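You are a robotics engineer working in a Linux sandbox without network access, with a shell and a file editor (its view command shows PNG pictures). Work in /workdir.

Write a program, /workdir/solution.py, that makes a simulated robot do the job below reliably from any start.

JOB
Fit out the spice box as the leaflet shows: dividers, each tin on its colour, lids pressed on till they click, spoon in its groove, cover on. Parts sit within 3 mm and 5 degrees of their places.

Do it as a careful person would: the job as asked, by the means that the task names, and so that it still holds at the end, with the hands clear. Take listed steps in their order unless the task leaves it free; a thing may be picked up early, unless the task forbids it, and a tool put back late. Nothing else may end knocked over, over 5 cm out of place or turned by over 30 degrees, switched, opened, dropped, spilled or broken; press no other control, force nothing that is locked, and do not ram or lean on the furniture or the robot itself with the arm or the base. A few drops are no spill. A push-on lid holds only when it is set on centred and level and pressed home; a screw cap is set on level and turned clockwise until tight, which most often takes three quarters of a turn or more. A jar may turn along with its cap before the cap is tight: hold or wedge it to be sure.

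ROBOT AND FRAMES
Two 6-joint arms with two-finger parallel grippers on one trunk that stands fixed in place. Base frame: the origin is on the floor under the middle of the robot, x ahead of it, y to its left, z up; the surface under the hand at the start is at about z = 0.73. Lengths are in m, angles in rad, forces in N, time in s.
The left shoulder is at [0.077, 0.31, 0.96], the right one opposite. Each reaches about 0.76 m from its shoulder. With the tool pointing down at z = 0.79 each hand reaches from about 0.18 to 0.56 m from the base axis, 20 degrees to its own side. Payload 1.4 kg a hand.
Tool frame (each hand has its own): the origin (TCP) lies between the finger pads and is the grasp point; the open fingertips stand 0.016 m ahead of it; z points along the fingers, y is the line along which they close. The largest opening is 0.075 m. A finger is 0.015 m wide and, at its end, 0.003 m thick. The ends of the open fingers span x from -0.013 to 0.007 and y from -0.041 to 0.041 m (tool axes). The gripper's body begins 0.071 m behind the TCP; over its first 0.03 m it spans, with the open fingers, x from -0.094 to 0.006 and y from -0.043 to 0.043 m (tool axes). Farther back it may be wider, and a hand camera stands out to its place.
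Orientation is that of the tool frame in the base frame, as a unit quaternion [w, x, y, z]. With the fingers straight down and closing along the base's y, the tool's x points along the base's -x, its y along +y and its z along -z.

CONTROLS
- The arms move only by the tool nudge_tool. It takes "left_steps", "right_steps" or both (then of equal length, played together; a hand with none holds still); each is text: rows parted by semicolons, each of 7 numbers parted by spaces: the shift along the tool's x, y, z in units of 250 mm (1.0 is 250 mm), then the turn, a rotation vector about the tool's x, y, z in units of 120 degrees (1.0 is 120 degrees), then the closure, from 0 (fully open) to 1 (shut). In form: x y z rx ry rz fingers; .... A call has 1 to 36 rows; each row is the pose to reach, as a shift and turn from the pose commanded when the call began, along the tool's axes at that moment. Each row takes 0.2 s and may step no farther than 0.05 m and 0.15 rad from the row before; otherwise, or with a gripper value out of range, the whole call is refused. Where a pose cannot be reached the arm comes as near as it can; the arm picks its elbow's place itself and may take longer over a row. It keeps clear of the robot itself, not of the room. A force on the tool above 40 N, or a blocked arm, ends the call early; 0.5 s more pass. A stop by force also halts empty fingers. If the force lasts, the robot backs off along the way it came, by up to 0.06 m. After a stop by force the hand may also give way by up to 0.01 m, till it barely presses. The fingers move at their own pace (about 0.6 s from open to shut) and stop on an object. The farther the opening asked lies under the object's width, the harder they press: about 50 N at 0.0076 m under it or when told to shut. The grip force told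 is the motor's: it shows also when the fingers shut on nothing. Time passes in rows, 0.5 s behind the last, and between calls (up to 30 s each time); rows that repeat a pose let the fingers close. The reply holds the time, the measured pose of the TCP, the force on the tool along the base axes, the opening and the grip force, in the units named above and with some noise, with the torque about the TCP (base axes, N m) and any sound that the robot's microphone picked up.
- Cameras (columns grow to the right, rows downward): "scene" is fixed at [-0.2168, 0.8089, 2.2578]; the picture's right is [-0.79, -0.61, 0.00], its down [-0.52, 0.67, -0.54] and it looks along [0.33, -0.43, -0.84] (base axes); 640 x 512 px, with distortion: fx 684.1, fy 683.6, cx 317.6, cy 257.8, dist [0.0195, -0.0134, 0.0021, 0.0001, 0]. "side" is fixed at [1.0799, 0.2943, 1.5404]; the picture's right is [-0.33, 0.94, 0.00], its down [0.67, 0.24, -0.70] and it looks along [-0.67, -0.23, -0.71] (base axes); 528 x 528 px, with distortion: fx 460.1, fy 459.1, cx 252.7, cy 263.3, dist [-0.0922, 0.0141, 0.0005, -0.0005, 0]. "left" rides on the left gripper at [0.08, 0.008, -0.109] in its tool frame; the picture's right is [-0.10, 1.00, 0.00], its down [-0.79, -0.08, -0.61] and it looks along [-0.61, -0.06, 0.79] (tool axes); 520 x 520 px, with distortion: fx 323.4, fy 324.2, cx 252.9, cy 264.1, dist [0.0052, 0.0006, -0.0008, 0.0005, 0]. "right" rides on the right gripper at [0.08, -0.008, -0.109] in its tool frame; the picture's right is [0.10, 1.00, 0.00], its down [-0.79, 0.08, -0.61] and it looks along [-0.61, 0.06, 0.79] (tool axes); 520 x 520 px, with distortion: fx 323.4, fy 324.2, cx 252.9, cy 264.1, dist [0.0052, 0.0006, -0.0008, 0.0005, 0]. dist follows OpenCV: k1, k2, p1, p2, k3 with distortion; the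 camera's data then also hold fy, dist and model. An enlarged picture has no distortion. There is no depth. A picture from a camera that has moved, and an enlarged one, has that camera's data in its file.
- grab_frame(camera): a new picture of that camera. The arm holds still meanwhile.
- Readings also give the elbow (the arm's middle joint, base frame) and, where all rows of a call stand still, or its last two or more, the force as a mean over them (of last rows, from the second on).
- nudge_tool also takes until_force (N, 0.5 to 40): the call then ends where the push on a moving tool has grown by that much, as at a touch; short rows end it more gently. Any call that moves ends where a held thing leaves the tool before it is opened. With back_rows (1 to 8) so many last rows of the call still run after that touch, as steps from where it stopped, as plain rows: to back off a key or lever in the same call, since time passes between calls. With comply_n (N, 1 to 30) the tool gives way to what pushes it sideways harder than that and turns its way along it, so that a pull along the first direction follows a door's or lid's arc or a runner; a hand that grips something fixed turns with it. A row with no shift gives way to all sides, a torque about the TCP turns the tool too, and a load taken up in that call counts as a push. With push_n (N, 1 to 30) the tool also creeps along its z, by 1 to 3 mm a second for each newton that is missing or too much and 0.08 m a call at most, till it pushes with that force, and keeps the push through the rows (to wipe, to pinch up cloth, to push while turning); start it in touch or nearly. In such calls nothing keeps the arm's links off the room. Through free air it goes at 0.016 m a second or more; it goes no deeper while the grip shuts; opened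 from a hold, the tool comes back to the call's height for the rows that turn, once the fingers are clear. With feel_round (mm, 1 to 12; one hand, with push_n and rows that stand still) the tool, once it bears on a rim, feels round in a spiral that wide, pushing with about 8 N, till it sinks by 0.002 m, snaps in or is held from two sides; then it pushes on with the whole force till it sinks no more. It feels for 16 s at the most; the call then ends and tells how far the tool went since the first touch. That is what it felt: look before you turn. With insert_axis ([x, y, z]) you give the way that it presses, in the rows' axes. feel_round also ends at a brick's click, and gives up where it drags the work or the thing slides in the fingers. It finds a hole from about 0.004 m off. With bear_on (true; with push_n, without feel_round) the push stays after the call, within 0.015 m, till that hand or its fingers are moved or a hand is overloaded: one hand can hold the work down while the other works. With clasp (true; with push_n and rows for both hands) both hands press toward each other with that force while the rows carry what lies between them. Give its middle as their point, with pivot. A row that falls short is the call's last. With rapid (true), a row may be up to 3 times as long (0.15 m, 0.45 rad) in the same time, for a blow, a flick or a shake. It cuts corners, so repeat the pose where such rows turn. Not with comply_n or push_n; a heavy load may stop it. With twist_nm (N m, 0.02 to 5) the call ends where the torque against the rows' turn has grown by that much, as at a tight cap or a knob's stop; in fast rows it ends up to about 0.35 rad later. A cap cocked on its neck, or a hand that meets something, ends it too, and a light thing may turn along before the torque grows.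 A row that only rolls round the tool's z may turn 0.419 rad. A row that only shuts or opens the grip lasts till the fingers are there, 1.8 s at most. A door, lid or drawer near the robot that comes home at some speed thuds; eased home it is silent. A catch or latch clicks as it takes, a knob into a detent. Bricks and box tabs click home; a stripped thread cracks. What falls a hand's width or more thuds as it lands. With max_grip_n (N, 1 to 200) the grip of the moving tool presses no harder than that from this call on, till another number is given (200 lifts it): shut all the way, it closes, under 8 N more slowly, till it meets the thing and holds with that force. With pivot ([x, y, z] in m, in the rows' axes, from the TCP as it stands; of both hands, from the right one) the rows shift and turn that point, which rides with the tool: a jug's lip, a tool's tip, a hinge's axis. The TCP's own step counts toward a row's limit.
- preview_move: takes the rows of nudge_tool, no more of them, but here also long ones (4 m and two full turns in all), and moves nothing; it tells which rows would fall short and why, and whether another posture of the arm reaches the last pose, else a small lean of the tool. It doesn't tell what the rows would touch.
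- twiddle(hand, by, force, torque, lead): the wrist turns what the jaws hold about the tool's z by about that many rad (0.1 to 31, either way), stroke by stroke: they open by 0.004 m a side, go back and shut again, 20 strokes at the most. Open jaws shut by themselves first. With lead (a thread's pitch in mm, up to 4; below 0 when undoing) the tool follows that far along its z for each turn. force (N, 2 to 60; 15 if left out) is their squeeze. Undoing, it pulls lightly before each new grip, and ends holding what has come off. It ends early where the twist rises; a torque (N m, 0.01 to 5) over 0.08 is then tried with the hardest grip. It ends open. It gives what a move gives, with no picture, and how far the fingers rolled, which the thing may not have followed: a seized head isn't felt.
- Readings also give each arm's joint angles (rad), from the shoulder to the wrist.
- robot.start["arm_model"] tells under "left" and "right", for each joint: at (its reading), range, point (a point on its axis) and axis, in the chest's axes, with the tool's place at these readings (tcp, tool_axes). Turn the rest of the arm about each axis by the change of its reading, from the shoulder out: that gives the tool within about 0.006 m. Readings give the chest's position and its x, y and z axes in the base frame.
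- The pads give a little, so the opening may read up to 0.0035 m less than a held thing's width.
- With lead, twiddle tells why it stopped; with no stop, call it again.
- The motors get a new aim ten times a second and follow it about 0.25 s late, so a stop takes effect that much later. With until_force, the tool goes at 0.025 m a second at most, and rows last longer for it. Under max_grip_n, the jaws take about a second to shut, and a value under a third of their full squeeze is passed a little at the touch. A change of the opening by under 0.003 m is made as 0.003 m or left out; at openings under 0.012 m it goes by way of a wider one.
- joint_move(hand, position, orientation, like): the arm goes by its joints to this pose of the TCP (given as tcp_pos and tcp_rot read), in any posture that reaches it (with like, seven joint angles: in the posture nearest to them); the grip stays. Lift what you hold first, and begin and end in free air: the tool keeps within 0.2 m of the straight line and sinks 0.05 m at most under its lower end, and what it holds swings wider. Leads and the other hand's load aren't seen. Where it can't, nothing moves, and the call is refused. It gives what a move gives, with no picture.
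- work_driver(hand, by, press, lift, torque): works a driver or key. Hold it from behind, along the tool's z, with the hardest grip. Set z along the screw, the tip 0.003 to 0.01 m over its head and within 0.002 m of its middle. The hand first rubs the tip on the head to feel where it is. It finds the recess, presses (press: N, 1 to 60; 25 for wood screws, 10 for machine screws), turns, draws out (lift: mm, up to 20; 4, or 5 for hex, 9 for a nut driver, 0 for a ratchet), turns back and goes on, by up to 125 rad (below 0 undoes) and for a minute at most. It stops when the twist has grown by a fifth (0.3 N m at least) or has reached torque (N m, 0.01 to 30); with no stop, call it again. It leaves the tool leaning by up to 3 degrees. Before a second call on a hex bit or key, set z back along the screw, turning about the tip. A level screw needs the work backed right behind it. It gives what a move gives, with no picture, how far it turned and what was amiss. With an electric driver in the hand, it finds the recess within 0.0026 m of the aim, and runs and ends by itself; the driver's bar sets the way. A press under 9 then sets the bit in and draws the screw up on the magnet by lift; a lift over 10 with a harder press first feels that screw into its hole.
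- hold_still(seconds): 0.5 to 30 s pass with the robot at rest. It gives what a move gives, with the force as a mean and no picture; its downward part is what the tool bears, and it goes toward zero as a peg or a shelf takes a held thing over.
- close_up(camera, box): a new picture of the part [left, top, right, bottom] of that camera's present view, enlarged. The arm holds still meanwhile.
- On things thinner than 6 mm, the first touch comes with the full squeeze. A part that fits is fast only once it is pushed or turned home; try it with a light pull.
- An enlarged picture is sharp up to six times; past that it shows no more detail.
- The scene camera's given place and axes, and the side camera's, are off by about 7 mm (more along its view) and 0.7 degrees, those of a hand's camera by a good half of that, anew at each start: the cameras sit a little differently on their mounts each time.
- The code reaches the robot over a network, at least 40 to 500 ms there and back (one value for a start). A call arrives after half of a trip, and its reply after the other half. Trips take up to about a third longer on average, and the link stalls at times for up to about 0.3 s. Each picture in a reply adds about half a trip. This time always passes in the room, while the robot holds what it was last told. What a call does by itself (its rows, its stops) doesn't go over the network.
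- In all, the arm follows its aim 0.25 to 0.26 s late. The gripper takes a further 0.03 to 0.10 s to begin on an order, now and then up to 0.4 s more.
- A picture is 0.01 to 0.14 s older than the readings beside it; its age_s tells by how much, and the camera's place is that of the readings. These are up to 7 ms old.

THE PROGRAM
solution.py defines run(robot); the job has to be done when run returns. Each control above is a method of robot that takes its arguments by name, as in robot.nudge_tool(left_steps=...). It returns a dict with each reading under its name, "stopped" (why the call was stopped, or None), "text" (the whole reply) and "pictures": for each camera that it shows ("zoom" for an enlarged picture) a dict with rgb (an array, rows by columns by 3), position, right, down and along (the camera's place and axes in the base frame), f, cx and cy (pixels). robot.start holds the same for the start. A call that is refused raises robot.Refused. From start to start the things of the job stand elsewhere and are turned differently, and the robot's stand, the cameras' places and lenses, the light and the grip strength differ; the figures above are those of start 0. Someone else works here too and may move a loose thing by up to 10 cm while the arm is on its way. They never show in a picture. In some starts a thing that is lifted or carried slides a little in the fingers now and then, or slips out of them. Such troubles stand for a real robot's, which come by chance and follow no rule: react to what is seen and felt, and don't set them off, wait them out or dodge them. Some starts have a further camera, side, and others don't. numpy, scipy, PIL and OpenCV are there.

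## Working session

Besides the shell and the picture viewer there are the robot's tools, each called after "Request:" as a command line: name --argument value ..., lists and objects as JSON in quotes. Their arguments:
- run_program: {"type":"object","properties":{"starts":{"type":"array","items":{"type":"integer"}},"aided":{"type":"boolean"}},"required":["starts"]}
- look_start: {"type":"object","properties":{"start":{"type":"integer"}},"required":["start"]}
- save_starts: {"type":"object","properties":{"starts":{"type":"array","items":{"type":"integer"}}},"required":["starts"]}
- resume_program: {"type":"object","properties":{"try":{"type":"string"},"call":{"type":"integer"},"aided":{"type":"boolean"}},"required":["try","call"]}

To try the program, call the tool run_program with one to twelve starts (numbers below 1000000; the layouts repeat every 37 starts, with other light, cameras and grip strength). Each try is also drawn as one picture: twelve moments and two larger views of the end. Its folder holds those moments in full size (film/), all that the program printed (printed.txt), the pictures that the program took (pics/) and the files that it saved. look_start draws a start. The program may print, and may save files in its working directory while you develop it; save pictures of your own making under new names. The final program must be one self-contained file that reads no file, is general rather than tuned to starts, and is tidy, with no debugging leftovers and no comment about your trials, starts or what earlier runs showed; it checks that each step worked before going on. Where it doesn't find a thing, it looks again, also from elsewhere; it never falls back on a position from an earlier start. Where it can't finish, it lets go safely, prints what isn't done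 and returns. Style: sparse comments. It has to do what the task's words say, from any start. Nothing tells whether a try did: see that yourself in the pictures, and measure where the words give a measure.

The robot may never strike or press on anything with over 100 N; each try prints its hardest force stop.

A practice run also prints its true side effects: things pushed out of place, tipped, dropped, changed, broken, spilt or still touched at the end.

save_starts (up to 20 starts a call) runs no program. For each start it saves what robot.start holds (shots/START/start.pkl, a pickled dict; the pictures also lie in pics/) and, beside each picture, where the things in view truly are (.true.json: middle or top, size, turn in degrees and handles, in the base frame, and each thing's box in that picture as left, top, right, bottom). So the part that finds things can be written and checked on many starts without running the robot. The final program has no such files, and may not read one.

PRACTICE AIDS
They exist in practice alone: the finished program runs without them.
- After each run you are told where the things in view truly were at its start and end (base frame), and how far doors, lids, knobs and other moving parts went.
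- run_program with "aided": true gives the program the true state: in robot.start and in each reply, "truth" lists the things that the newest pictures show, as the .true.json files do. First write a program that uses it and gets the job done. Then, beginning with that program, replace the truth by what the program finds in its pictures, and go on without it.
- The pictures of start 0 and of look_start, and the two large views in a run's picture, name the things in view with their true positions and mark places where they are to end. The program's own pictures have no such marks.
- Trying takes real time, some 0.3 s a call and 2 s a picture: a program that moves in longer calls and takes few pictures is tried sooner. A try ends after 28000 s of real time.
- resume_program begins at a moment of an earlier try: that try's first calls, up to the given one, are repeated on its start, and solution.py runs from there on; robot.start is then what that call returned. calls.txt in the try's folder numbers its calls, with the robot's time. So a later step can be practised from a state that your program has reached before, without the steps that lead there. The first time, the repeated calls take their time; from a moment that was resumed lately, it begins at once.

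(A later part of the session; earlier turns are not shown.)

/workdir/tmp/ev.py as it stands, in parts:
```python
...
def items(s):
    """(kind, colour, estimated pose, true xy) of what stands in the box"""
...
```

Request:
run_program --starts '[142,143,144,145,146,147,148,149,150,151,152,153]'

```text
start 142: the program ran to its end; ended at 1656 s after 713 calls; force stops 0; side effects: none; picture: runs/062_start142/film.png
truly, at the start (base frame, m): spice box middle [0.419, 0.202, 0.749], turned -177.0 degrees; long divider middle [0.274, 0.39, 0.749], turned -80.0 degrees; short divider middle [0.24, 0.385, 0.749], turned -80.0 degrees; short divider middle [0.207, 0.379, 0.749], turned -80.0 degrees; cardamom tin middle [0.424, -0.318, 0.751], turned 91.0 degrees; ginger tin middle [0.295, 0.041, 0.751], turned 112.0 degrees; cinnamon tin middle [0.367, -0.251, 0.751], turned -98.0 degrees; cloves tin middle [0.624, -0.221, 0.751], turned 178.0 degrees; pepper tin middle [0.274, -0.041, 0.751], turned -50.0 degrees; fennel tin middle [0.211, -0.144, 0.751], turned 164.0 degrees; steel spice spoon middle [0.266, 0.167, 0.733], turned -85.0 degrees; spice box cover middle [0.425, 0.443, 0.768], turned 84.0 degrees; tin lid middle [0.52, -0.221, 0.742], turned -69.0 degrees; tin lid middle [0.403, -0.016, 0.742], turned -132.0 degrees; tin lid middle [0.29, -0.136, 0.742], turned -120.0 degrees; tin lid middle [0.484, 0.018, 0.742], turned -101.0 degrees
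truly, at the end (base frame, m): spice box middle [0.419, 0.202, 0.749], turned -177.0 degrees; long divider middle [0.42, 0.184, 0.753], turned -177.0 degrees; short divider middle [0.39, 0.183, 0.753], turned 93.0 degrees; short divider middle [0.45, 0.185, 0.753], turned -87.0 degrees; cardamom tin middle [0.481, 0.156, 0.761], turned 139.0 degrees; ginger tin middle [0.422, 0.154, 0.761], turned 98.0 degrees; cinnamon tin middle [0.361, 0.152, 0.761], turned -57.0 degrees; cloves tin middle [0.479, 0.218, 0.761], turned -45.0 degrees; pepper tin middle [0.419, 0.214, 0.761], turned -48.0 degrees; fennel tin middle [0.359, 0.211, 0.761], turned -118.0 degrees; steel spice spoon middle [0.417, 0.264, 0.763], turned -177.0 degrees; spice box cover middle [0.42, 0.203, 0.798], turned 3.0 degrees; tin lid middle [0.422, 0.154, 0.787], turned -37.0 degrees; tin lid middle [0.419, 0.214, 0.787], turned -39.0 degrees; tin lid middle [0.359, 0.211, 0.787], turned -73.0 degrees; tin lid middle [0.479, 0.218, 0.787], turned -84.0 degrees
The spice box is fitted out and covered.

start 143: the program ran to its end; ended at 447 s after 220 calls; force stops 0; side effects: none; picture: runs/062_start143/film.png
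truly, at the start (base frame, m): spice box middle [0.508, 0.171, 0.749], turned 4.0 degrees; long divider middle [0.37, 0.404, 0.749], turned -92.0 degrees; short divider middle [0.336, 0.405, 0.749], turned -92.0 degrees; short divider middle [0.302, 0.405, 0.749], turned -92.0 degrees; cardamom tin middle [0.388, -0.111, 0.751], turned 45.0 degrees; ginger tin middle [0.416, -0.006, 0.751], turned -42.0 degrees; cinnamon tin middle [0.295, -0.051, 0.751], turned 93.0 degrees; cloves tin middle [0.422, -0.304, 0.751], turned -139.0 degrees; pepper tin middle [0.518, -0.048, 0.751], turned -84.0 degrees; fennel tin middle [0.329, 0.043, 0.751], turned -77.0 degrees; steel spice spoon middle [0.338, 0.247, 0.744], turned -138.0 degrees; spice box cover middle [0.534, 0.446, 0.768], turned 94.0 degrees; tin lid middle [0.529, -0.293, 0.742], turned -28.0 degrees; tin lid middle [0.725, -0.214, 0.742], turned 64.0 degrees; tin lid middle [0.338, -0.226, 0.742], turned -45.0 degrees; tin lid middle [0.595, -0.041, 0.742], turned -100.0 degrees
truly, at the end (base frame, m): spice box middle [0.508, 0.171, 0.749], turned 4.0 degrees; long divider middle [0.507, 0.189, 0.753], turned -176.0 degrees; short divider middle [0.536, 0.192, 0.753], turned -86.0 degrees; short divider middle [0.313, 0.409, 0.758], turned -90.0 degrees; cardamom tin middle [0.388, -0.111, 0.751], turned 45.0 degrees; ginger tin middle [0.416, -0.006, 0.751], turned -42.0 degrees; cinnamon tin middle [0.295, -0.051, 0.751], turned 93.0 degrees; cloves tin middle [0.422, -0.304, 0.751], turned -139.0 degrees; pepper tin middle [0.518, -0.048, 0.751], turned -84.0 degrees; fennel tin middle [0.329, 0.043, 0.751], turned -77.0 degrees; steel spice spoon middle [0.338, 0.247, 0.744], turned -138.0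 degrees; spice box cover middle [0.534, 0.446, 0.768], turned 94.0 degrees; tin lid middle [0.529, -0.293, 0.742], turned -28.0 degrees; tin lid middle [0.725, -0.214, 0.742], turned 64.0 degrees; tin lid middle [0.338, -0.226, 0.742], turned -45.0 degrees; tin lid middle [0.595, -0.041, 0.742], turned -100.0 degrees
Stopped: the short divider could not be put in its place.
Not done: short divider, red tin, yellow tin, green tin, blue tin, black tin, purple tin, lid, lid, lid, lid, lid, lid, spoon, cover.

start 144: the program ran to its end; ended at 1540 s after 744 calls; force stops 0; side effects: none; picture: runs/062_start144/film.png
truly, at the start (base frame, m): spice box middle [0.409, 0.168, 0.749], turned 89.0 degrees; long divider middle [0.326, 0.378, 0.749], turned -91.0 degrees; short divider middle [0.292, 0.379, 0.749], turned -91.0 degrees; short divider middle [0.258, 0.379, 0.749], turned -91.0 degrees; cardamom tin middle [0.36, -0.098, 0.751], turned -146.0 degrees; ginger tin middle [0.317, -0.011, 0.751], turned 0.0 degrees; cinnamon tin middle [0.29, -0.212, 0.751], turned -168.0 degrees; cloves tin middle [0.254, -0.1, 0.751], turned 131.0 degrees; pepper tin middle [0.301, -0.31, 0.751], turned -100.0 degrees; fennel tin middle [0.422, -0.013, 0.751], turned 180.0 degrees; steel spice spoon middle [0.242, 0.203, 0.733], turned -76.0 degrees; spice box cover middle [0.481, 0.415, 0.768], turned 88.0 degrees; tin lid middle [0.378, -0.252, 0.742], turned 105.0 degrees; tin lid middle [0.514, -0.124, 0.742], turned -31.0 degrees; tin lid middle [0.483, -0.328, 0.742], turned -8.0 degrees; tin lid middle [0.502, 0.017, 0.742], turned -102.0 degrees
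truly, at the end (base frame, m): spice box middle [0.409, 0.168, 0.749], turned 89.0 degrees; long divider middle [0.391, 0.168, 0.753], turned 89.0 degrees; short divider middle [0.392, 0.198, 0.753], turned 179.0 degrees; short divider middle [0.39, 0.138, 0.753], turned 179.0 degrees; cardamom tin middle [0.361, 0.109, 0.761], turned -126.0 degrees; ginger tin middle [0.361, 0.17, 0.761], turned -11.0 degrees; cinnamon tin middle [0.361, 0.229, 0.761], turned -124.0 degrees; cloves tin middle [0.419, 0.108, 0.761], turned 111.0 degrees; pepper tin middle [0.421, 0.169, 0.761], turned -39.0 degrees; steel spice spoon middle [0.47, 0.166, 0.763], turned 89.0 degrees; spice box cover middle [0.41, 0.167, 0.798], turned 89.0 degrees; tin lid middle [0.361, 0.109, 0.787], turned 32.0 degrees; tin lid middle [0.42, 0.227, 0.787], turned 27.0 degrees; tin lid middle [0.361, 0.17, 0.787], turned 51.0 degrees; tin lid middle [0.361, 0.229, 0.787], turned 30.0 degrees; tin lid middle [0.421, 0.169, 0.787], turned 169.0 degrees
The spice box is fitted out and covered.

start 145: the program ran to its end; ended at 1443 s after 739 calls; force stops 0; side effects: none; picture: runs/062_start145/film.png
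truly, at the start (base frame, m): spice box middle [0.477, 0.09, 0.749], turned -90.0 degrees; long divider middle [0.398, 0.344, 0.749], turned -77.0 degrees; short divider middle [0.365, 0.336, 0.749], turned -77.0 degrees; short divider middle [0.332, 0.328, 0.749], turned -77.0 degrees; cardamom tin middle [0.441, -0.392, 0.751], turned -137.0 degrees; ginger tin middle [0.402, -0.114, 0.751], turned 28.0 degrees; cinnamon tin middle [0.331, -0.364, 0.751], turned -6.0 degrees; cloves tin middle [0.553, -0.41, 0.751], turned 116.0 degrees; pepper tin middle [0.32, -0.064, 0.751], turned 142.0 degrees; fennel tin middle [0.488, -0.117, 0.751], turned -33.0 degrees; steel spice spoon middle [0.317, 0.02, 0.737], turned 8.0 degrees; spice box cover middle [0.53, 0.368, 0.768], turned -89.0 degrees; tin lid middle [0.402, -0.205, 0.742], turned 75.0 degrees; tin lid middle [0.469, -0.302, 0.742], turned -142.0 degrees; tin lid middle [0.599, -0.246, 0.742], turned -5.0 degrees; tin lid middle [0.618, 0.028, 0.742], turned 0.0 degrees
truly, at the end (base frame, m): spice box middle [0.477, 0.09, 0.749], turned -90.0 degrees; long divider middle [0.495, 0.09, 0.753], turned -90.0 degrees; short divider middle [0.495, 0.06, 0.753], turned 0.0 degrees; short divider middle [0.495, 0.12, 0.753], turned 0.0 degrees; cardamom tin middle [0.523, 0.149, 0.761], turned -91.0 degrees; ginger tin middle [0.523, 0.09, 0.761], turned 42.0 degrees; cinnamon tin middle [0.524, 0.03, 0.761], turned 85.0 degrees; cloves tin middle [0.465, 0.149, 0.761], turned 160.0 degrees; pepper tin middle [0.466, 0.09, 0.761], turned -158.0 degrees; fennel tin middle [0.465, 0.031, 0.761], turned -19.0 degrees; steel spice spoon middle [0.416, 0.089, 0.763], turned -90.0 degrees; spice box cover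 middle [0.476, 0.091, 0.798], turned -90.0 degrees; tin lid middle [0.466, 0.09, 0.787], turned -97.0 degrees; tin lid middle [0.465, 0.149, 0.787], turned 70.0 degrees; tin lid middle [0.523, 0.09, 0.787], turned 29.0 degrees; tin lid middle [0.523, 0.149, 0.787], turned -111.0 degrees
The spice box is fitted out and covered.

start 146: the program ran to its end; ended at 1179 s after 728 calls; force stops 0; side effects: none; picture: runs/062_start146/film.png
truly, at the start (base frame, m): spice box middle [0.468, 0.082, 0.749], turned -80.0 degrees; long divider middle [0.34, 0.372, 0.749], turned -83.0 degrees; short divider middle [0.306, 0.368, 0.749], turned -83.0 degrees; short divider middle [0.272, 0.364, 0.749], turned -83.0 degrees; cardamom tin middle [0.449, -0.169, 0.751], turned 148.0 degrees; ginger tin middle [0.312, 0.225, 0.751], turned -116.0 degrees; cinnamon tin middle [0.292, -0.036, 0.751], turned -111.0 degrees; cloves tin middle [0.35, -0.295, 0.751], turned 107.0 degrees; pepper tin middle [0.358, -0.167, 0.751], turned 17.0 degrees; fennel tin middle [0.369, -0.075, 0.751], turned -82.0 degrees; steel spice spoon middle [0.266, 0.088, 0.738], turned -151.0 degrees; spice box cover middle [0.477, 0.383, 0.768], turned -90.0 degrees; tin lid middle [0.447, -0.083, 0.742], turned 96.0 degrees; tin lid middle [0.469, -0.251, 0.742], turned -169.0 degrees; tin lid middle [0.227, -0.346, 0.742], turned 53.0 degrees; tin lid middle [0.657, -0.235, 0.742], turned 121.0 degrees
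truly, at the end (base frame, m): spice box middle [0.468, 0.082, 0.749], turned -80.0 degrees; long divider middle [0.486, 0.086, 0.753], turned 100.0 degrees; short divider middle [0.491, 0.056, 0.753], turned -170.0 degrees; short divider middle [0.481, 0.115, 0.753], turned -170.0 degrees; cardamom tin middle [0.504, 0.152, 0.761], turned -81.0 degrees; ginger tin middle [0.515, 0.091, 0.761], turned -107.0 degrees; cinnamon tin middle [0.524, 0.032, 0.761], turned -89.0 degrees; cloves tin middle [0.445, 0.14, 0.761], turned 163.0 degrees; pepper tin middle [0.456, 0.082, 0.761], turned 26.0 degrees; fennel tin middle [0.467, 0.022, 0.761], turned -73.0 degrees; steel spice spoon middle [0.408, 0.073, 0.763], turned -80.0 degrees; spice box cover middle [0.466, 0.083, 0.798], turned 100.0 degrees; tin lid middle [0.504, 0.152, 0.787], turned 125.0 degrees; tin lid middle [0.445, 0.14, 0.787], turned -115.0 degrees; tin lid middle [0.467, 0.022, 0.787], turned -177.0 degrees; tin lid middle [0.515, 0.091, 0.787], turned 72.0 degrees
The spice box is fitted out and covered.

start 147: the program ran to its end; ended at 1305 s after 726 calls; force stops 0; side effects: none; picture: runs/062_start147/film.png
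truly, at the start (base frame, m): spice box middle [0.516, 0.166, 0.749], turned -4.0 degrees; long divider middle [0.387, 0.418, 0.749], turned -66.0 degrees; short divider middle [0.356, 0.404, 0.749], turned -66.0 degrees; short divider middle [0.325, 0.391, 0.749], turned -66.0 degrees; cardamom tin middle [0.333, 0.037, 0.751], turned 170.0 degrees; ginger tin middle [0.509, -0.164, 0.751], turned 177.0 degrees; cinnamon tin middle [0.384, -0.178, 0.751], turned 129.0 degrees; cloves tin middle [0.582, -0.133, 0.751], turned -75.0 degrees; pepper tin middle [0.469, -0.326, 0.751], turned -147.0 degrees; fennel tin middle [0.327, -0.089, 0.751], turned 5.0 degrees; steel spice spoon middle [0.383, 0.225, 0.733], turned -88.0 degrees; spice box cover middle [0.543, 0.439, 0.768], turned -90.0 degrees; tin lid middle [0.508, 0.016, 0.742], turned -125.0 degrees; tin lid middle [0.299, -0.172, 0.742], turned 34.0 degrees; tin lid middle [0.414, -0.086, 0.742], turned 28.0 degrees; tin lid middle [0.683, -0.228, 0.742], turned -96.0 degrees
truly, at the end (base frame, m): spice box middle [0.487, 0.177, 0.749], turned 1.0 degrees; long divider middle [0.487, 0.195, 0.753], turned 1.0 degrees; short divider middle [0.517, 0.196, 0.753], turned 91.0 degrees; short divider middle [0.457, 0.195, 0.753], turned -89.0 degrees; cardamom tin middle [0.425, 0.223, 0.761], turned 170.0 degrees; ginger tin middle [0.485, 0.224, 0.761], turned -166.0 degrees; cinnamon tin middle [0.546, 0.227, 0.761], turned 162.0 degrees; cloves tin middle [0.427, 0.164, 0.761], turned -45.0 degrees; pepper tin middle [0.486, 0.165, 0.761], turned -176.0 degrees; fennel tin middle [0.548, 0.167, 0.761], turned 31.0 degrees; steel spice spoon middle [0.488, 0.115, 0.763], turned 1.0 degrees; spice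 box cover middle [0.486, 0.176, 0.798], turned -179.0 degrees; tin lid middle [0.425, 0.223, 0.787], turned -109.0 degrees; tin lid middle [0.548, 0.167, 0.787], turned 80.0 degrees; tin lid middle [0.485, 0.224, 0.787], turned 59.0 degrees; tin lid middle [0.486, 0.165, 0.787], turned 99.0 degrees
The spice box is fitted out and covered.

start 148: the program ran to its end; ended at 1597 s after 743 calls; force stops 0; side effects: none; picture: runs/062_start148/film.png
truly, at the start (base frame, m): spice box middle [0.515, 0.132, 0.749], turned -97.0 degrees; long divider middle [0.387, 0.411, 0.749], turned -75.0 degrees; short divider middle [0.355, 0.402, 0.749], turned -75.0 degrees; short divider middle [0.322, 0.393, 0.749], turned -75.0 degrees; cardamom tin middle [0.441, -0.034, 0.751], turned -157.0 degrees; ginger tin middle [0.277, -0.081, 0.751], turned -19.0 degrees; cinnamon tin middle [0.477, -0.177, 0.751], turned -102.0 degrees; cloves tin middle [0.352, -0.193, 0.751], turned 137.0 degrees; pepper tin middle [0.421, -0.284, 0.751], turned -115.0 degrees; fennel tin middle [0.362, -0.037, 0.751], turned 23.0 degrees; steel spice spoon middle [0.339, 0.245, 0.733], turned 124.0 degrees; spice box cover middle [0.528, 0.369, 0.768], turned -88.0 degrees; tin lid middle [0.555, -0.028, 0.742], turned 154.0 degrees; tin lid middle [0.39, -0.114, 0.742], turned -167.0 degrees; tin lid middle [0.335, -0.327, 0.742], turned -169.0 degrees; tin lid middle [0.687, -0.237, 0.742], turned -78.0 degrees
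truly, at the end (base frame, m): spice box middle [0.515, 0.132, 0.749], turned -97.0 degrees; long divider middle [0.533, 0.13, 0.753], turned -97.0 degrees; short divider middle [0.529, 0.101, 0.753], turned 173.0 degrees; short divider middle [0.536, 0.16, 0.753], turned 173.0 degrees; cardamom tin middle [0.57, 0.187, 0.761], turned -165.0 degrees; ginger tin middle [0.562, 0.125, 0.761], turned 17.0 degrees; cinnamon tin middle [0.556, 0.066, 0.761], turned -77.0 degrees; cloves tin middle [0.511, 0.193, 0.761], turned 161.0 degrees; pepper tin middle [0.503, 0.133, 0.761], turned -37.0 degrees; fennel tin middle [0.496, 0.073, 0.761], turned 15.0 degrees; steel spice spoon middle [0.455, 0.14, 0.763], turned -97.0 degrees; spice box cover middle [0.514, 0.133, 0.798], turned -97.0 degrees; tin lid middle [0.503, 0.133, 0.787], turned 163.0 degrees; tin lid middle [0.511, 0.193, 0.787], turned -114.0 degrees; tin lid middle [0.57, 0.187, 0.787], turned -88.0 degrees; tin lid middle [0.562, 0.125, 0.787], turned -13.0 degrees
The spice box is fitted out and covered.

start 149: the program ran to its end; ended at 1224 s after 714 calls; force stops 0; side effects: none; picture: runs/062_start149/film.png
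truly, at the start (base frame, m): spice box middle [0.448, 0.074, 0.749], turned -177.0 degrees; long divider middle [0.336, 0.344, 0.749], turned -87.0 degrees; short divider middle [0.302, 0.342, 0.749], turned -87.0 degrees; short divider middle [0.268, 0.34, 0.749], turned -87.0 degrees; cardamom tin middle [0.376, -0.207, 0.751], turned -11.0 degrees; ginger tin middle [0.472, -0.19, 0.751], turned 28.0 degrees; cinnamon tin middle [0.281, -0.232, 0.751], turned -40.0 degrees; cloves tin middle [0.364, -0.342, 0.751], turned -94.0 degrees; pepper tin middle [0.29, -0.15, 0.751], turned -70.0 degrees; fennel tin middle [0.368, -0.069, 0.751], turned -44.0 degrees; steel spice spoon middle [0.293, 0.036, 0.744], turned -90.0 degrees; spice box cover middle [0.465, 0.409, 0.768], turned -92.0 degrees; tin lid middle [0.462, -0.07, 0.742], turned -87.0 degrees; tin lid middle [0.266, -0.371, 0.742], turned -5.0 degrees; tin lid middle [0.457, -0.362, 0.742], turned -34.0 degrees; tin lid middle [0.534, -0.099, 0.742], turned -85.0 degrees
truly, at the end (base frame, m): spice box middle [0.448, 0.074, 0.749], turned -177.0 degrees; long divider middle [0.449, 0.056, 0.753], turned -177.0 degrees; short divider middle [0.419, 0.054, 0.753], turned 93.0 degrees; short divider middle [0.479, 0.057, 0.753], turned 93.0 degrees; cardamom tin middle [0.512, 0.029, 0.761], turned 21.0 degrees; ginger tin middle [0.451, 0.024, 0.761], turned 60.0 degrees; cinnamon tin middle [0.39, 0.024, 0.761], turned -71.0 degrees; cloves tin middle [0.507, 0.089, 0.761], turned -31.0 degrees; pepper tin middle [0.447, 0.086, 0.761], turned -83.0 degrees; fennel tin middle [0.387, 0.084, 0.761], turned -40.0 degrees; steel spice spoon middle [0.445, 0.135, 0.763], turned -177.0 degrees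; spice box cover middle [0.449, 0.075, 0.798], turned -177.0 degrees; tin lid middle [0.507, 0.089, 0.787], turned -68.0 degrees; tin lid middle [0.39, 0.024, 0.787], turned -75.0 degrees; tin lid middle [0.447, 0.086, 0.787], turned -67.0 degrees; tin lid middle [0.512, 0.029, 0.787], turned -56.0 degrees
The spice box is fitted out and covered.

start 150: the program ran to its end; ended at 1080 s after 612 calls; force stops 0; side effects: none; picture: runs/062_start150/film.png
truly, at the start (base frame, m): spice box middle [0.377, 0.14, 0.749], turned -90.0 degrees; long divider middle [0.359, 0.451, 0.749], turned -67.0 degrees; short divider middle [0.328, 0.438, 0.749], turned -67.0 degrees; short divider middle [0.297, 0.424, 0.749], turned -67.0 degrees; cardamom tin middle [0.573, -0.213, 0.751], turned 155.0 degrees; ginger tin middle [0.181, -0.108, 0.751], turned 129.0 degrees; cinnamon tin middle [0.191, 0.007, 0.751], turned 16.0 degrees; cloves tin middle [0.339, -0.122, 0.751], turned -8.0 degrees; pepper tin middle [0.242, -0.325, 0.751], turned -89.0 degrees; fennel tin middle [0.329, -0.216, 0.751], turned 3.0 degrees; steel spice spoon middle [0.227, 0.284, 0.733], turned 110.0 degrees; spice box cover middle [0.558, 0.491, 0.768], turned 90.0 degrees; tin lid middle [0.352, -0.047, 0.742], turned -109.0 degrees; tin lid middle [0.445, -0.109, 0.742], turned -142.0 degrees; tin lid middle [0.273, -0.037, 0.742], turned -107.0 degrees; tin lid middle [0.491, -0.015, 0.742], turned 30.0 degrees
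truly, at the end (base frame, m): spice box middle [0.377, 0.14, 0.749], turned -90.0 degrees; long divider middle [0.395, 0.14, 0.753], turned 90.0 degrees; short divider middle [0.395, 0.11, 0.753], turned 180.0 degrees; short divider middle [0.395, 0.17, 0.753], turned 180.0 degrees; cardamom tin middle [0.425, 0.2, 0.761], turned -116.0 degrees; ginger tin middle [0.424, 0.14, 0.761], turned 156.0 degrees; cinnamon tin middle [0.424, 0.08, 0.761], turned -88.0 degrees; cloves tin middle [0.365, 0.201, 0.761], turned 21.0 degrees; pepper tin middle [0.365, 0.139, 0.761], turned 45.0 degrees; fennel tin middle [0.364, 0.081, 0.761], turned 36.0 degrees; steel spice spoon middle [0.317, 0.14, 0.763], turned -90.0 degrees; spice box cover middle [0.376, 0.141, 0.798], turned 90.0 degrees; tin lid middle [0.425, 0.2, 0.787], turned -78.0 degrees; tin lid middle [0.424, 0.08, 0.787], turned -127.0 degrees; tin lid middle [0.365, 0.201, 0.787], turned -62.0 degrees; tin lid middle [0.424, 0.14, 0.787], turned 32.0 degrees
The spice box is fitted out and covered.

start 151: the program ran to its end; ended at 1247 s after 716 calls; force stops 0; side effects: none; picture: runs/062_start151/film.png
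truly, at the start (base frame, m): spice box middle [0.477, 0.09, 0.749], turned -90.0 degrees; long divider middle [0.389, 0.352, 0.749], turned -81.0 degrees; short divider middle [0.356, 0.347, 0.749], turned -81.0 degrees; short divider middle [0.322, 0.342, 0.749], turned -81.0 degrees; cardamom tin middle [0.448, -0.384, 0.751], turned -5.0 degrees; ginger tin middle [0.326, -0.01, 0.751], turned -125.0 degrees; cinnamon tin middle [0.435, -0.19, 0.751], turned 177.0 degrees; cloves tin middle [0.312, -0.254, 0.751], turned -123.0 degrees; pepper tin middle [0.381, -0.107, 0.751], turned -37.0 degrees; fennel tin middle [0.463, -0.258, 0.751], turned 92.0 degrees; steel spice spoon middle [0.486, -0.057, 0.733], turned 163.0 degrees; spice box cover middle [0.551, 0.431, 0.768], turned -178.0 degrees; tin lid middle [0.338, -0.38, 0.742], turned -9.0 degrees; tin lid middle [0.54, -0.2, 0.742], turned -116.0 degrees; tin lid middle [0.532, -0.352, 0.742], turned -12.0 degrees; tin lid middle [0.599, -0.091, 0.742], turned -86.0 degrees
truly, at the end (base frame, m): spice box middle [0.477, 0.09, 0.749], turned -90.0 degrees; long divider middle [0.494, 0.09, 0.753], turned 90.0 degrees; short divider middle [0.495, 0.06, 0.753], turned 0.0 degrees; short divider middle [0.495, 0.12, 0.753], turned -180.0 degrees; cardamom tin middle [0.524, 0.148, 0.761], turned 147.0 degrees; cinnamon tin middle [0.523, 0.029, 0.761], turned -153.0 degrees; cloves tin middle [0.466, 0.149, 0.761], turned -91.0 degrees; pepper tin middle [0.465, 0.09, 0.761], turned -8.0 degrees; fennel tin middle [0.465, 0.031, 0.761], turned 135.0 degrees; steel spice spoon middle [0.416, 0.092, 0.763], turned -90.0 degrees; spice box cover middle [0.476, 0.091, 0.798], turned 90.0 degrees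; tin lid middle [0.465, 0.031, 0.787], turned 51.0 degrees; tin lid middle [0.523, 0.029, 0.787], turned -102.0 degrees; tin lid middle [0.465, 0.09, 0.787], turned 33.0 degrees; tin lid middle [0.466, 0.149, 0.787], turned -25.0 degrees; tin lid middle [0.523, 0.09, 0.787], turned -26.0 degrees
The spice box is fitted out and covered.

start 152: the program ran to its end; ended at 1429 s after 832 calls; force stops 0; side effects: none; picture: runs/062_start152/film.png
truly, at the start (base frame, m): spice box middle [0.484, 0.146, 0.749], turned -81.0 degrees; long divider middle [0.434, 0.4, 0.749], turned -96.0 degrees; short divider middle [0.4, 0.404, 0.749], turned -96.0 degrees; short divider middle [0.366, 0.408, 0.749], turned -96.0 degrees; cardamom tin middle [0.415, -0.057, 0.751], turned -157.0 degrees; ginger tin middle [0.329, -0.024, 0.751], turned 174.0 degrees; cinnamon tin middle [0.449, -0.307, 0.751], turned -38.0 degrees; cloves tin middle [0.577, -0.134, 0.751], turned -117.0 degrees; pepper tin middle [0.347, -0.154, 0.751], turned 54.0 degrees; fennel tin middle [0.353, -0.333, 0.751], turned 35.0 degrees; steel spice spoon middle [0.302, 0.193, 0.733], turned -122.0 degrees; spice box cover middle [0.61, 0.471, 0.768], turned 87.0 degrees; tin lid middle [0.504, -0.015, 0.742], turned -102.0 degrees; tin lid middle [0.491, -0.132, 0.742], turned -90.0 degrees; tin lid middle [0.48, -0.219, 0.742], turned -111.0 degrees; tin lid middle [0.62, -0.056, 0.742], turned -82.0 degrees
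truly, at the end (base frame, m): spice box middle [0.484, 0.146, 0.749], turned -81.0 degrees; long divider middle [0.501, 0.149, 0.753], turned 99.0 degrees; short divider middle [0.507, 0.119, 0.753], turned -171.0 degrees; short divider middle [0.497, 0.178, 0.753], turned -171.0 degrees; cardamom tin middle [0.522, 0.211, 0.761], turned -148.0 degrees; ginger tin middle [0.532, 0.151, 0.761], turned -162.0 degrees; cinnamon tin middle [0.541, 0.093, 0.761], turned -25.0 degrees; cloves tin middle [0.462, 0.202, 0.761], turned -79.0 degrees; pepper tin middle [0.472, 0.142, 0.761], turned 153.0 degrees; fennel tin middle [0.481, 0.084, 0.761], turned 88.0 degrees; steel spice spoon middle [0.423, 0.136, 0.763], turned -81.0 degrees; spice box cover middle [0.483, 0.147, 0.798], turned 99.0 degrees; tin lid middle [0.472, 0.142, 0.787], turned -94.0 degrees; tin lid middle [0.532, 0.151, 0.787], turned 69.0 degrees; tin lid middle [0.481, 0.084, 0.787], turned 78.0 degrees; tin lid middle [0.541, 0.093, 0.787], turned -29.0 degrees
The spice box is fitted out and covered.

start 153: the program ran to its end; ended at 1260 s after 720 calls; force stops 0; side effects: none; picture: runs/062_start153/film.png
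truly, at the start (base frame, m): spice box middle [0.473, 0.16, 0.749], turned -96.0 degrees; long divider middle [0.325, 0.288, 0.749], turned -73.0 degrees; short divider middle [0.292, 0.279, 0.749], turned -73.0 degrees; short divider middle [0.26, 0.269, 0.749], turned -73.0 degrees; cardamom tin middle [0.275, -0.311, 0.751], turned -150.0 degrees; ginger tin middle [0.256, -0.001, 0.751], turned 146.0 degrees; cinnamon tin middle [0.381, -0.163, 0.751], turned 91.0 degrees; cloves tin middle [0.398, -0.277, 0.751], turned 118.0 degrees; pepper tin middle [0.274, -0.174, 0.751], turned -116.0 degrees; fennel tin middle [0.347, -0.014, 0.751], turned -60.0 degrees; steel spice spoon middle [0.309, 0.104, 0.733], turned 60.0 degrees; spice box cover middle [0.478, 0.406, 0.768], turned -95.0 degrees; tin lid middle [0.454, -0.123, 0.742], turned -155.0 degrees; tin lid middle [0.659, -0.147, 0.742], turned -122.0 degrees; tin lid middle [0.45, -0.024, 0.742], turned -48.0 degrees; tin lid middle [0.546, -0.015, 0.742], turned 87.0 degrees
truly, at the end (base frame, m): spice box middle [0.473, 0.16, 0.749], turned -96.0 degrees; long divider middle [0.491, 0.158, 0.753], turned -96.0 degrees; short divider middle [0.487, 0.128, 0.753], turned -6.0 degrees; short divider middle [0.494, 0.188, 0.753], turned -6.0 degrees; ginger tin middle [0.52, 0.155, 0.761], turned -145.0 degrees; cinnamon tin middle [0.514, 0.095, 0.761], turned 117.0 degrees; cloves tin middle [0.467, 0.221, 0.761], turned 156.0 degrees; fennel tin middle [0.455, 0.101, 0.761], turned -69.0 degrees; steel spice spoon middle [0.412, 0.166, 0.763], turned -96.0 degrees; spice box cover middle [0.472, 0.161, 0.798], turned -96.0 degrees; tin lid middle [0.52, 0.155, 0.787], turned -131.0 degrees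; tin lid middle [0.514, 0.095, 0.787], turned -99.0 degrees; tin lid middle [0.467, 0.221, 0.787], turned -10.0 degrees; tin lid middle [0.529, 0.215, 0.787], turned 95.0 degrees; tin lid middle [0.461, 0.161, 0.787], turned -26.0 degrees; tin lid middle [0.455, 0.101, 0.787], turned -154.0 degrees
The spice box is fitted out and covered.
```

```bash
cd /workdir && cmp solution.py final.py && wc solution.py && cat tmp/v055.py && ls runs | tail -14 && ls runs/062_start143
```

```text
  2627  16079 127499 solution.py
import numpy as np
D={
130:((370,101,-82),[(410,168),(418,108),(425,50),(351,160),(359,100),(368,41)],(311,93,-82),(369,102)),
131:((506,155,-91),[(556,215),(554,155),(554,95),(495,216),(494,156),(492,94)],(444,156,-91),(505,154)),
132:((387,134,-147),[(464,127),(414,96),(368,61),(431,176),(381,145),(335,110)],(356,185,-147),(387,136)),
133:((427,140,-90),[(475,201),(475,141),(475,79),(415,200),(415,141),(415,79)],(366,141,-90),(426,141)),
134:((498,80,88),[(449,22),(450,82),(452,143),(509,21),(510,80),(512,140)],(560,79,88),(499,79)),
135:((460,73,-84),[(500,137),(507,78),(514,19),(441,131),(448,72),(453,11)],(399,67,-84),(459,72)),
136:((355,135,-90),[(403,197),(403,136),(405,77),None,(342,135),(344,76)],(295,136,-89),(354,136)),
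137:((415,149,-76),[(447,218),(461,162),(476,103),(388,204),(404,146),(419,89)],(357,134,-76),(414,149)),
138:((477,140,-90),[(525,200),(526,138),(527,80),(466,200),(465,140),(466,81)],(417,140,-90),(476,141)),
139:((358,148,-87),[(402,211),(407,151),(410,91),(344,207),(348,149),(351,89)],(298,146,-86),(358,149)),
140:((448,150,-94),[(500,207),(496,146),(493,86),(442,211),(435,150),(431,92)],(388,154,-94),(447,151)),
141:((477,140,-90),[(524,201),(526,141),(526,82),(464,200),(464,141),(465,79)],(417,142,-91),(476,141)),
}
S=[(-60,30),(0,30),(60,30),(-60,-30),(0,-30),(60,-30)]
for k,(b,t,s,c) in D.items():
    a=np.radians(b[2]);R=np.array([[np.cos(a),-np.sin(a)],[np.sin(a),np.cos(a)]])
    P=lambda p:np.array(b[:2])+R@(np.array(p)+[0,18.25])
    print(k,[None if q is None else round(float(np.linalg.norm(P(p)-q)),1) for p,q in zip(S,t)],'spoon',round(float(np.linalg.norm(P((0,-79))-s[:2])),1),s[2]-b[2],'cover',round(float(np.hypot(c[0]-b[0],c[1]-b[1])),1))
for k,(b,t,s,c) in D.items():
    a=np.radians(b[2]);R=np.array([[np.cos(a),-np.sin(a)],[np.sin(a),np.cos(a)]])
    print(k,[None if q is None else tuple(np.round(R.T@(np.array(q)-b[:2])-[0,18.25]-p,1).tolist()) for p,q in zip(S,t)])
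060_start61
061_start61
062_start142
062_start143
062_start144
062_start145
062_start146
062_start147
062_start148
062_start149
062_start150
062_start151
062_start152
062_start153
calls.txt
film
film.png
pics
printed.txt
solution.py
```

View /workdir/runs/062_start143/film.png

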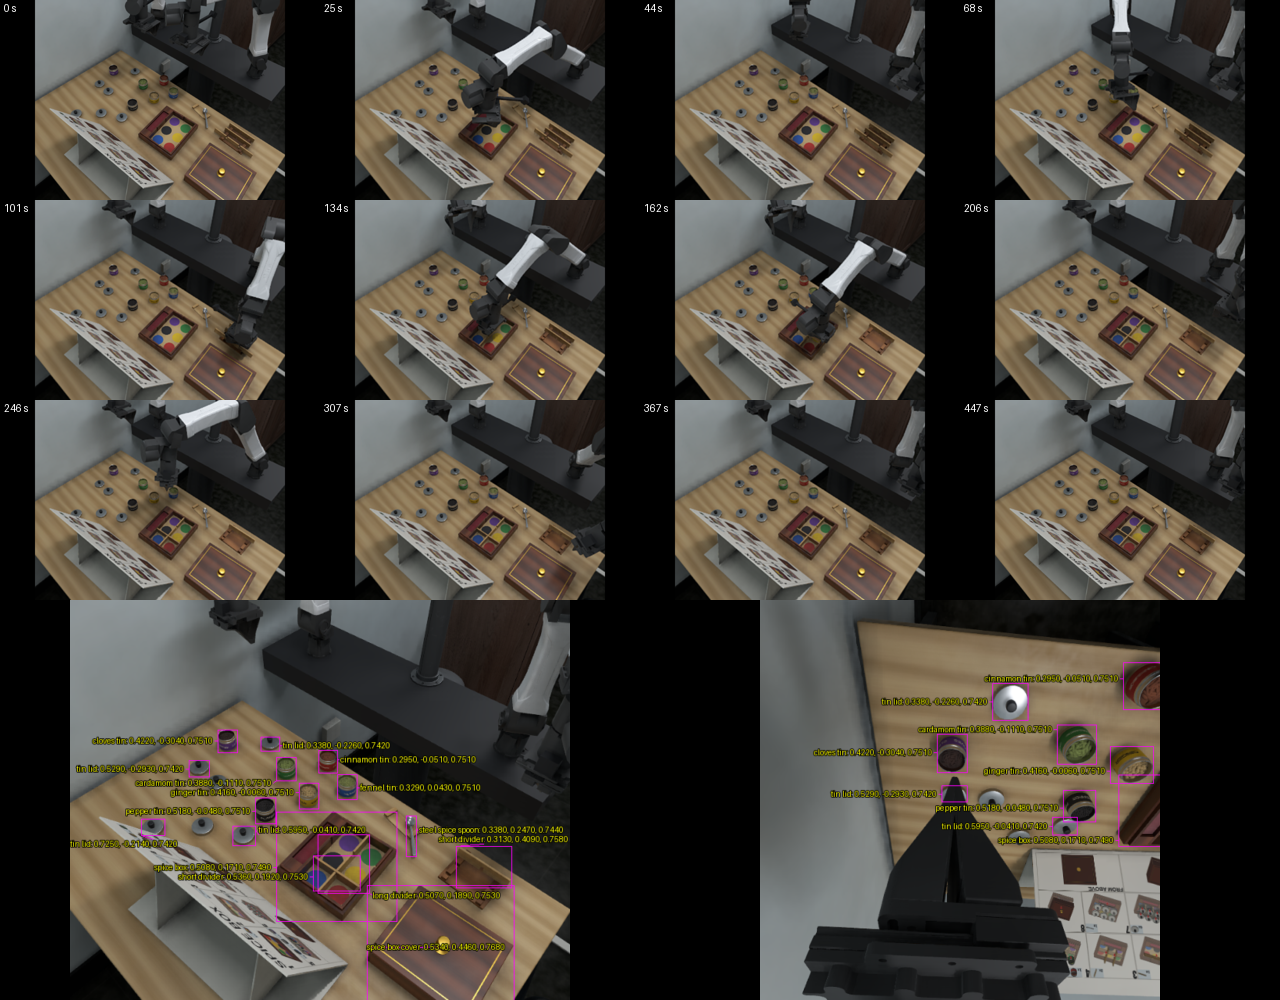

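```bash
cd /workdir && cat > tmp/v062.py <<'E'
import numpy as np
D={
142:((419,202,-177),[(481,156),(422,154),(361,152),(479,218),(419,214),(359,211)],(417,264,-177),(420,203)),
144:((409,168,89),[(361,109),(361,170),(361,229),(419,108),(421,169),(420,227)],(470,166,89),(410,167)),
145:((477,90,-90),[(523,149),(523,90),(524,30),(465,149),(466,90),(465,31)],(416,89,-90),(476,91)),
146:((468,82,-80),[(504,152),(515,91),(524,32),(445,140),(456,82),(467,22)],(408,73,-80),(466,83)),
147:((487,177,1),[(425,223),(485,224),(546,227),(427,164),(486,165),(548,167)],(488,115,1),(486,176)),
148:((515,132,-97),[(570,187),(562,125),(556,66),(511,193),(503,133),(496,73)],(455,140,-97),(514,133)),
149:((448,74,-177),[(512,29),(451,24),(390,24),(507,89),(447,86),(387,84)],(445,135,-177),(449,75)),
150:((377,140,-90),[(425,200),(424,140),(424,80),(365,201),(365,139),(364,81)],(317,140,-90),(376,141)),
151:((477,90,-90),[(524,148),(523,90),(523,29),(466,149),(465,90),(465,31)],(416,92,-90),(476,91)),
152:((484,146,-81),[(522,211),(532,151),(541,93),(462,202),(472,142),(481,84)],(423,136,-81),(483,147)),
153:((473,160,-96),[(529,215),(520,155),(514,95),(467,221),(461,161),(455,101)],(412,166,-96),(472,161)),
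}
S=[(-60,30),(0,30),(60,30),(-60,-30),(0,-30),(60,-30)]
for k,(b,t,s,c) in D.items():
    a=np.radians(b[2]);R=np.array([[np.cos(a),-np.sin(a)],[np.sin(a),np.cos(a)]])
    P=lambda p:np.array(b[:2])+R@(np.array(p)+[0,18.25])
    print(k,[None if q is None else round(float(np.linalg.norm(P(p)-q)),1) for p,q in zip(S,t)],'spoon',round(float(np.linalg.norm(P((0,-79))-s[:2])),1),s[2]-b[2],'cover',round(float(np.hypot(c[0]-b[0],c[1]-b[1])),1))
for k,(b,t,s,c) in D.items():
    a=np.radians(b[2]);R=np.array([[np.cos(a),-np.sin(a)],[np.sin(a),np.cos(a)]])
    print(k,[None if q is None else tuple(np.round(R.T@(np.array(q)-b[:2])-[0,18.25]-p,1).tolist()) for p,q in zip(S,t)])
E
./py tmp/v062.py; cat runs/062_start143/printed.txt; wc -l runs/062_start143/calls.txt; cut -c1-170 runs/062_start143/calls.txt | sed -n 60,200p
```

```text
142 [1.1, 0.5, 1.5, 1.3, 0.7, 0.7] spoon 1.8 0 cover 1.4
144 [1.3, 1.2, 0.8, 0.7, 1.2, 2.0] spoon 1.0 0 cover 1.4
145 [2.5, 2.2, 1.2, 1.0, 0.8, 1.0] spoon 1.0 0 cover 1.4
146 [2.8, 0.8, 2.1, 1.4, 2.1, 1.1] spoon 1.6 0 cover 2.2
147 [1.7, 1.7, 0.7, 0.3, 1.2, 1.1] spoon 1.3 0 cover 1.4
148 [1.3, 1.4, 0.7, 0.4, 0.5, 0.9] spoon 0.7 0 cover 1.4
149 [1.6, 1.9, 1.5, 0.3, 0.5, 1.5] spoon 0.4 0 cover 1.4
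150 [0.2, 1.2, 1.2, 1.0, 1.0, 1.6] spoon 0.8 0 cover 1.4
151 [2.4, 2.2, 2.5, 1.2, 0.2, 1.0] spoon 2.0 0 cover 1.4
152 [1.8, 2.6, 1.3, 1.7, 2.2, 1.2] spoon 1.1 0 cover 1.4
153 [1.8, 1.0, 0.8, 0.6, 0.4, 0.6] spoon 0.7 0 cover 1.4
142 [(0.5, 0.9), (-0.5, -0.2), (0.5, -1.4), (-0.8, -1.1), (-0.6, -0.2), (-0.6, -0.4)]
144 [(0.2, -1.3), (1.2, -0.2), (0.2, 0.8), (0.2, 0.7), (1.2, -0.2), (-0.8, 1.8)]
145 [(1.0, -2.2), (0.0, -2.2), (0.0, -1.3), (1.0, -0.2), (-0.0, 0.8), (-1.0, -0.3)]
146 [(-2.7, -0.6), (-0.7, -0.4), (-1.0, -1.8), (-1.1, -0.8), (-2.1, -0.1), (-1.1, 0.3)]
147 [(-1.2, -1.2), (-1.2, -1.2), (-0.1, 0.7), (-0.2, -0.2), (-1.2, -0.2), (0.8, 0.7)]
148 [(-1.3, -0.4), (1.2, -0.7), (0.5, 0.5), (-0.1, 0.3), (0.5, -0.3), (0.9, 0.1)]
149 [(-1.6, 0.0), (-0.4, 1.8), (0.5, -1.4), (0.3, -0.1), (0.4, -0.3), (0.4, -1.4)]
150 [(0.0, -0.2), (0.0, -1.2), (0.0, -1.3), (-1.0, -0.2), (1.0, -0.2), (-1.0, -1.3)]
151 [(2.0, -1.2), (0.0, -2.2), (1.0, -2.3), (1.0, 0.8), (-0.0, -0.2), (-1.0, -0.3)]
152 [(1.7, -0.5), (2.6, -0.1), (1.3, -0.2), (1.2, -1.2), (2.1, -0.7), (0.8, -0.9)]
153 [(-0.6, 1.7), (0.1, -1.0), (0.4, -0.7), (-0.0, -0.6), (0.3, -0.3), (0.6, 0.0)]
Stopped: the short divider could not be put in its place.
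Not done: short divider, red tin, yellow tin, green tin, blue tin, black tin, purple tin, lid, lid, lid, lid, lid, lid, spoon, cover.
220 runs/062_start143/calls.txt
60 130.0 s close_up
61 133.5 s nudge_tool
62 133.7 s grab_frame
63 133.9 s close_up
64 135.6 s nudge_tool
65 138.3 s nudge_tool
66 138.5 s grab_frame
67 138.8 s close_up
68 145.4 s nudge_tool
69 145.6 s grab_frame
70 150.3 s nudge_tool
71 150.5 s grab_frame
72 151.9 s nudge_tool
73 153.6 s nudge_tool
74 158.0 s nudge_tool
75 158.2 s grab_frame
76 158.4 s close_up
77 162.2 s nudge_tool
78 162.4 s grab_frame
79 162.7 s close_up
80 169.8 s nudge_tool
81 170.0 s grab_frame
82 170.3 s close_up
83 173.8 s nudge_tool
84 174.0 s grab_frame
85 174.3 s close_up
86 177.8 s nudge_tool
87 178.0 s grab_frame
88 178.3 s close_up
89 179.9 s nudge_tool
90 182.8 s nudge_tool
91 183.0 s grab_frame
92 183.3 s close_up
93 189.6 s nudge_tool
94 189.8 s grab_frame
95 194.6 s nudge_tool
96 194.7 s grab_frame
97 196.1 s nudge_tool
98 197.8 s nudge_tool
99 199.7 s nudge_tool
100 200.6 s nudge_tool
101 201.5 s joint_move
102 205.9 s nudge_tool
103 206.8 s joint_move
104 210.0 s nudge_tool
105 210.2 s grab_frame
106 214.9 s nudge_tool
107 215.0 s grab_frame
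108 219.1 s nudge_tool
109 219.3 s grab_frame
110 221.9 s nudge_tool
111 222.1 s grab_frame
112 226.3 s nudge_tool
113 226.5 s grab_frame
114 230.2 s nudge_tool
115 230.4 s grab_frame
116 233.7 s nudge_tool
117 233.8 s grab_frame
118 237.5 s nudge_tool
119 237.7 s grab_frame
120 241.6 s nudge_tool
121 241.7 s grab_frame
122 246.0 s nudge_tool
123 246.2 s grab_frame
124 250.1 s nudge_tool
125 254.8 s nudge_tool
126 255.0 s grab_frame
127 259.1 s nudge_tool
128 259.3 s grab_frame
129 262.9 s nudge_tool
130 263.1 s grab_frame
131 266.4 s nudge_tool
132 266.5 s grab_frame
133 269.8 s nudge_tool
134 270.0 s grab_frame
135 274.7 s nudge_tool
136 274.9 s grab_frame
137 278.8 s nudge_tool
138 279.0 s grab_frame
139 282.2 s nudge_tool
140 282.4 s grab_frame
141 283.4 s nudge_tool
142 286.9 s nudge_tool
143 290.6 s nudge_tool
144 290.8 s grab_frame
145 295.4 s nudge_tool
146 295.6 s grab_frame
147 299.6 s nudge_tool
148 299.8 s grab_frame
149 302.4 s nudge_tool
150 302.6 s grab_frame
151 306.7 s nudge_tool
152 306.9 s grab_frame
153 310.6 s nudge_tool
154 310.8 s grab_frame
155 314.1 s nudge_tool
156 314.3 s grab_frame
157 318.0 s nudge_tool
158 318.2 s grab_frame
159 322.0 s nudge_tool
160 322.2 s grab_frame
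161 326.5 s nudge_tool
162 326.7 s grab_frame
163 330.5 s nudge_tool
164 334.8 s nudge_tool
165 335.0 s grab_frame
166 339.0 s nudge_tool
167 339.2 s grab_frame
168 342.9 s nudge_tool
169 343.1 s grab_frame
170 346.3 s nudge_tool
171 346.5 s grab_frame
172 350.0 s nudge_tool
173 350.1 s grab_frame
174 354.8 s nudge_tool
175 355.0 s grab_frame
176 358.9 s nudge_tool
177 359.1 s grab_frame
178 362.4 s nudge_tool
179 362.5 s grab_frame
180 363.5 s nudge_tool
181 367.1 s nudge_tool
182 370.7 s nudge_tool
183 370.9 s grab_frame
184 375.6 s nudge_tool
185 375.8 s grab_frame
186 379.8 s nudge_tool
187 379.9 s grab_frame
188 382.6 s nudge_tool
189 382.8 s grab_frame
190 387.0 s nudge_tool
191 387.2 s grab_frame
192 390.9 s nudge_tool
193 391.0 s grab_frame
194 394.3 s nudge_tool
195 394.5 s grab_frame
196 398.2 s nudge_tool
197 398.3 s grab_frame
198 402.2 s nudge_tool
199 402.4 s grab_frame
200 406.7 s nudge_tool
```

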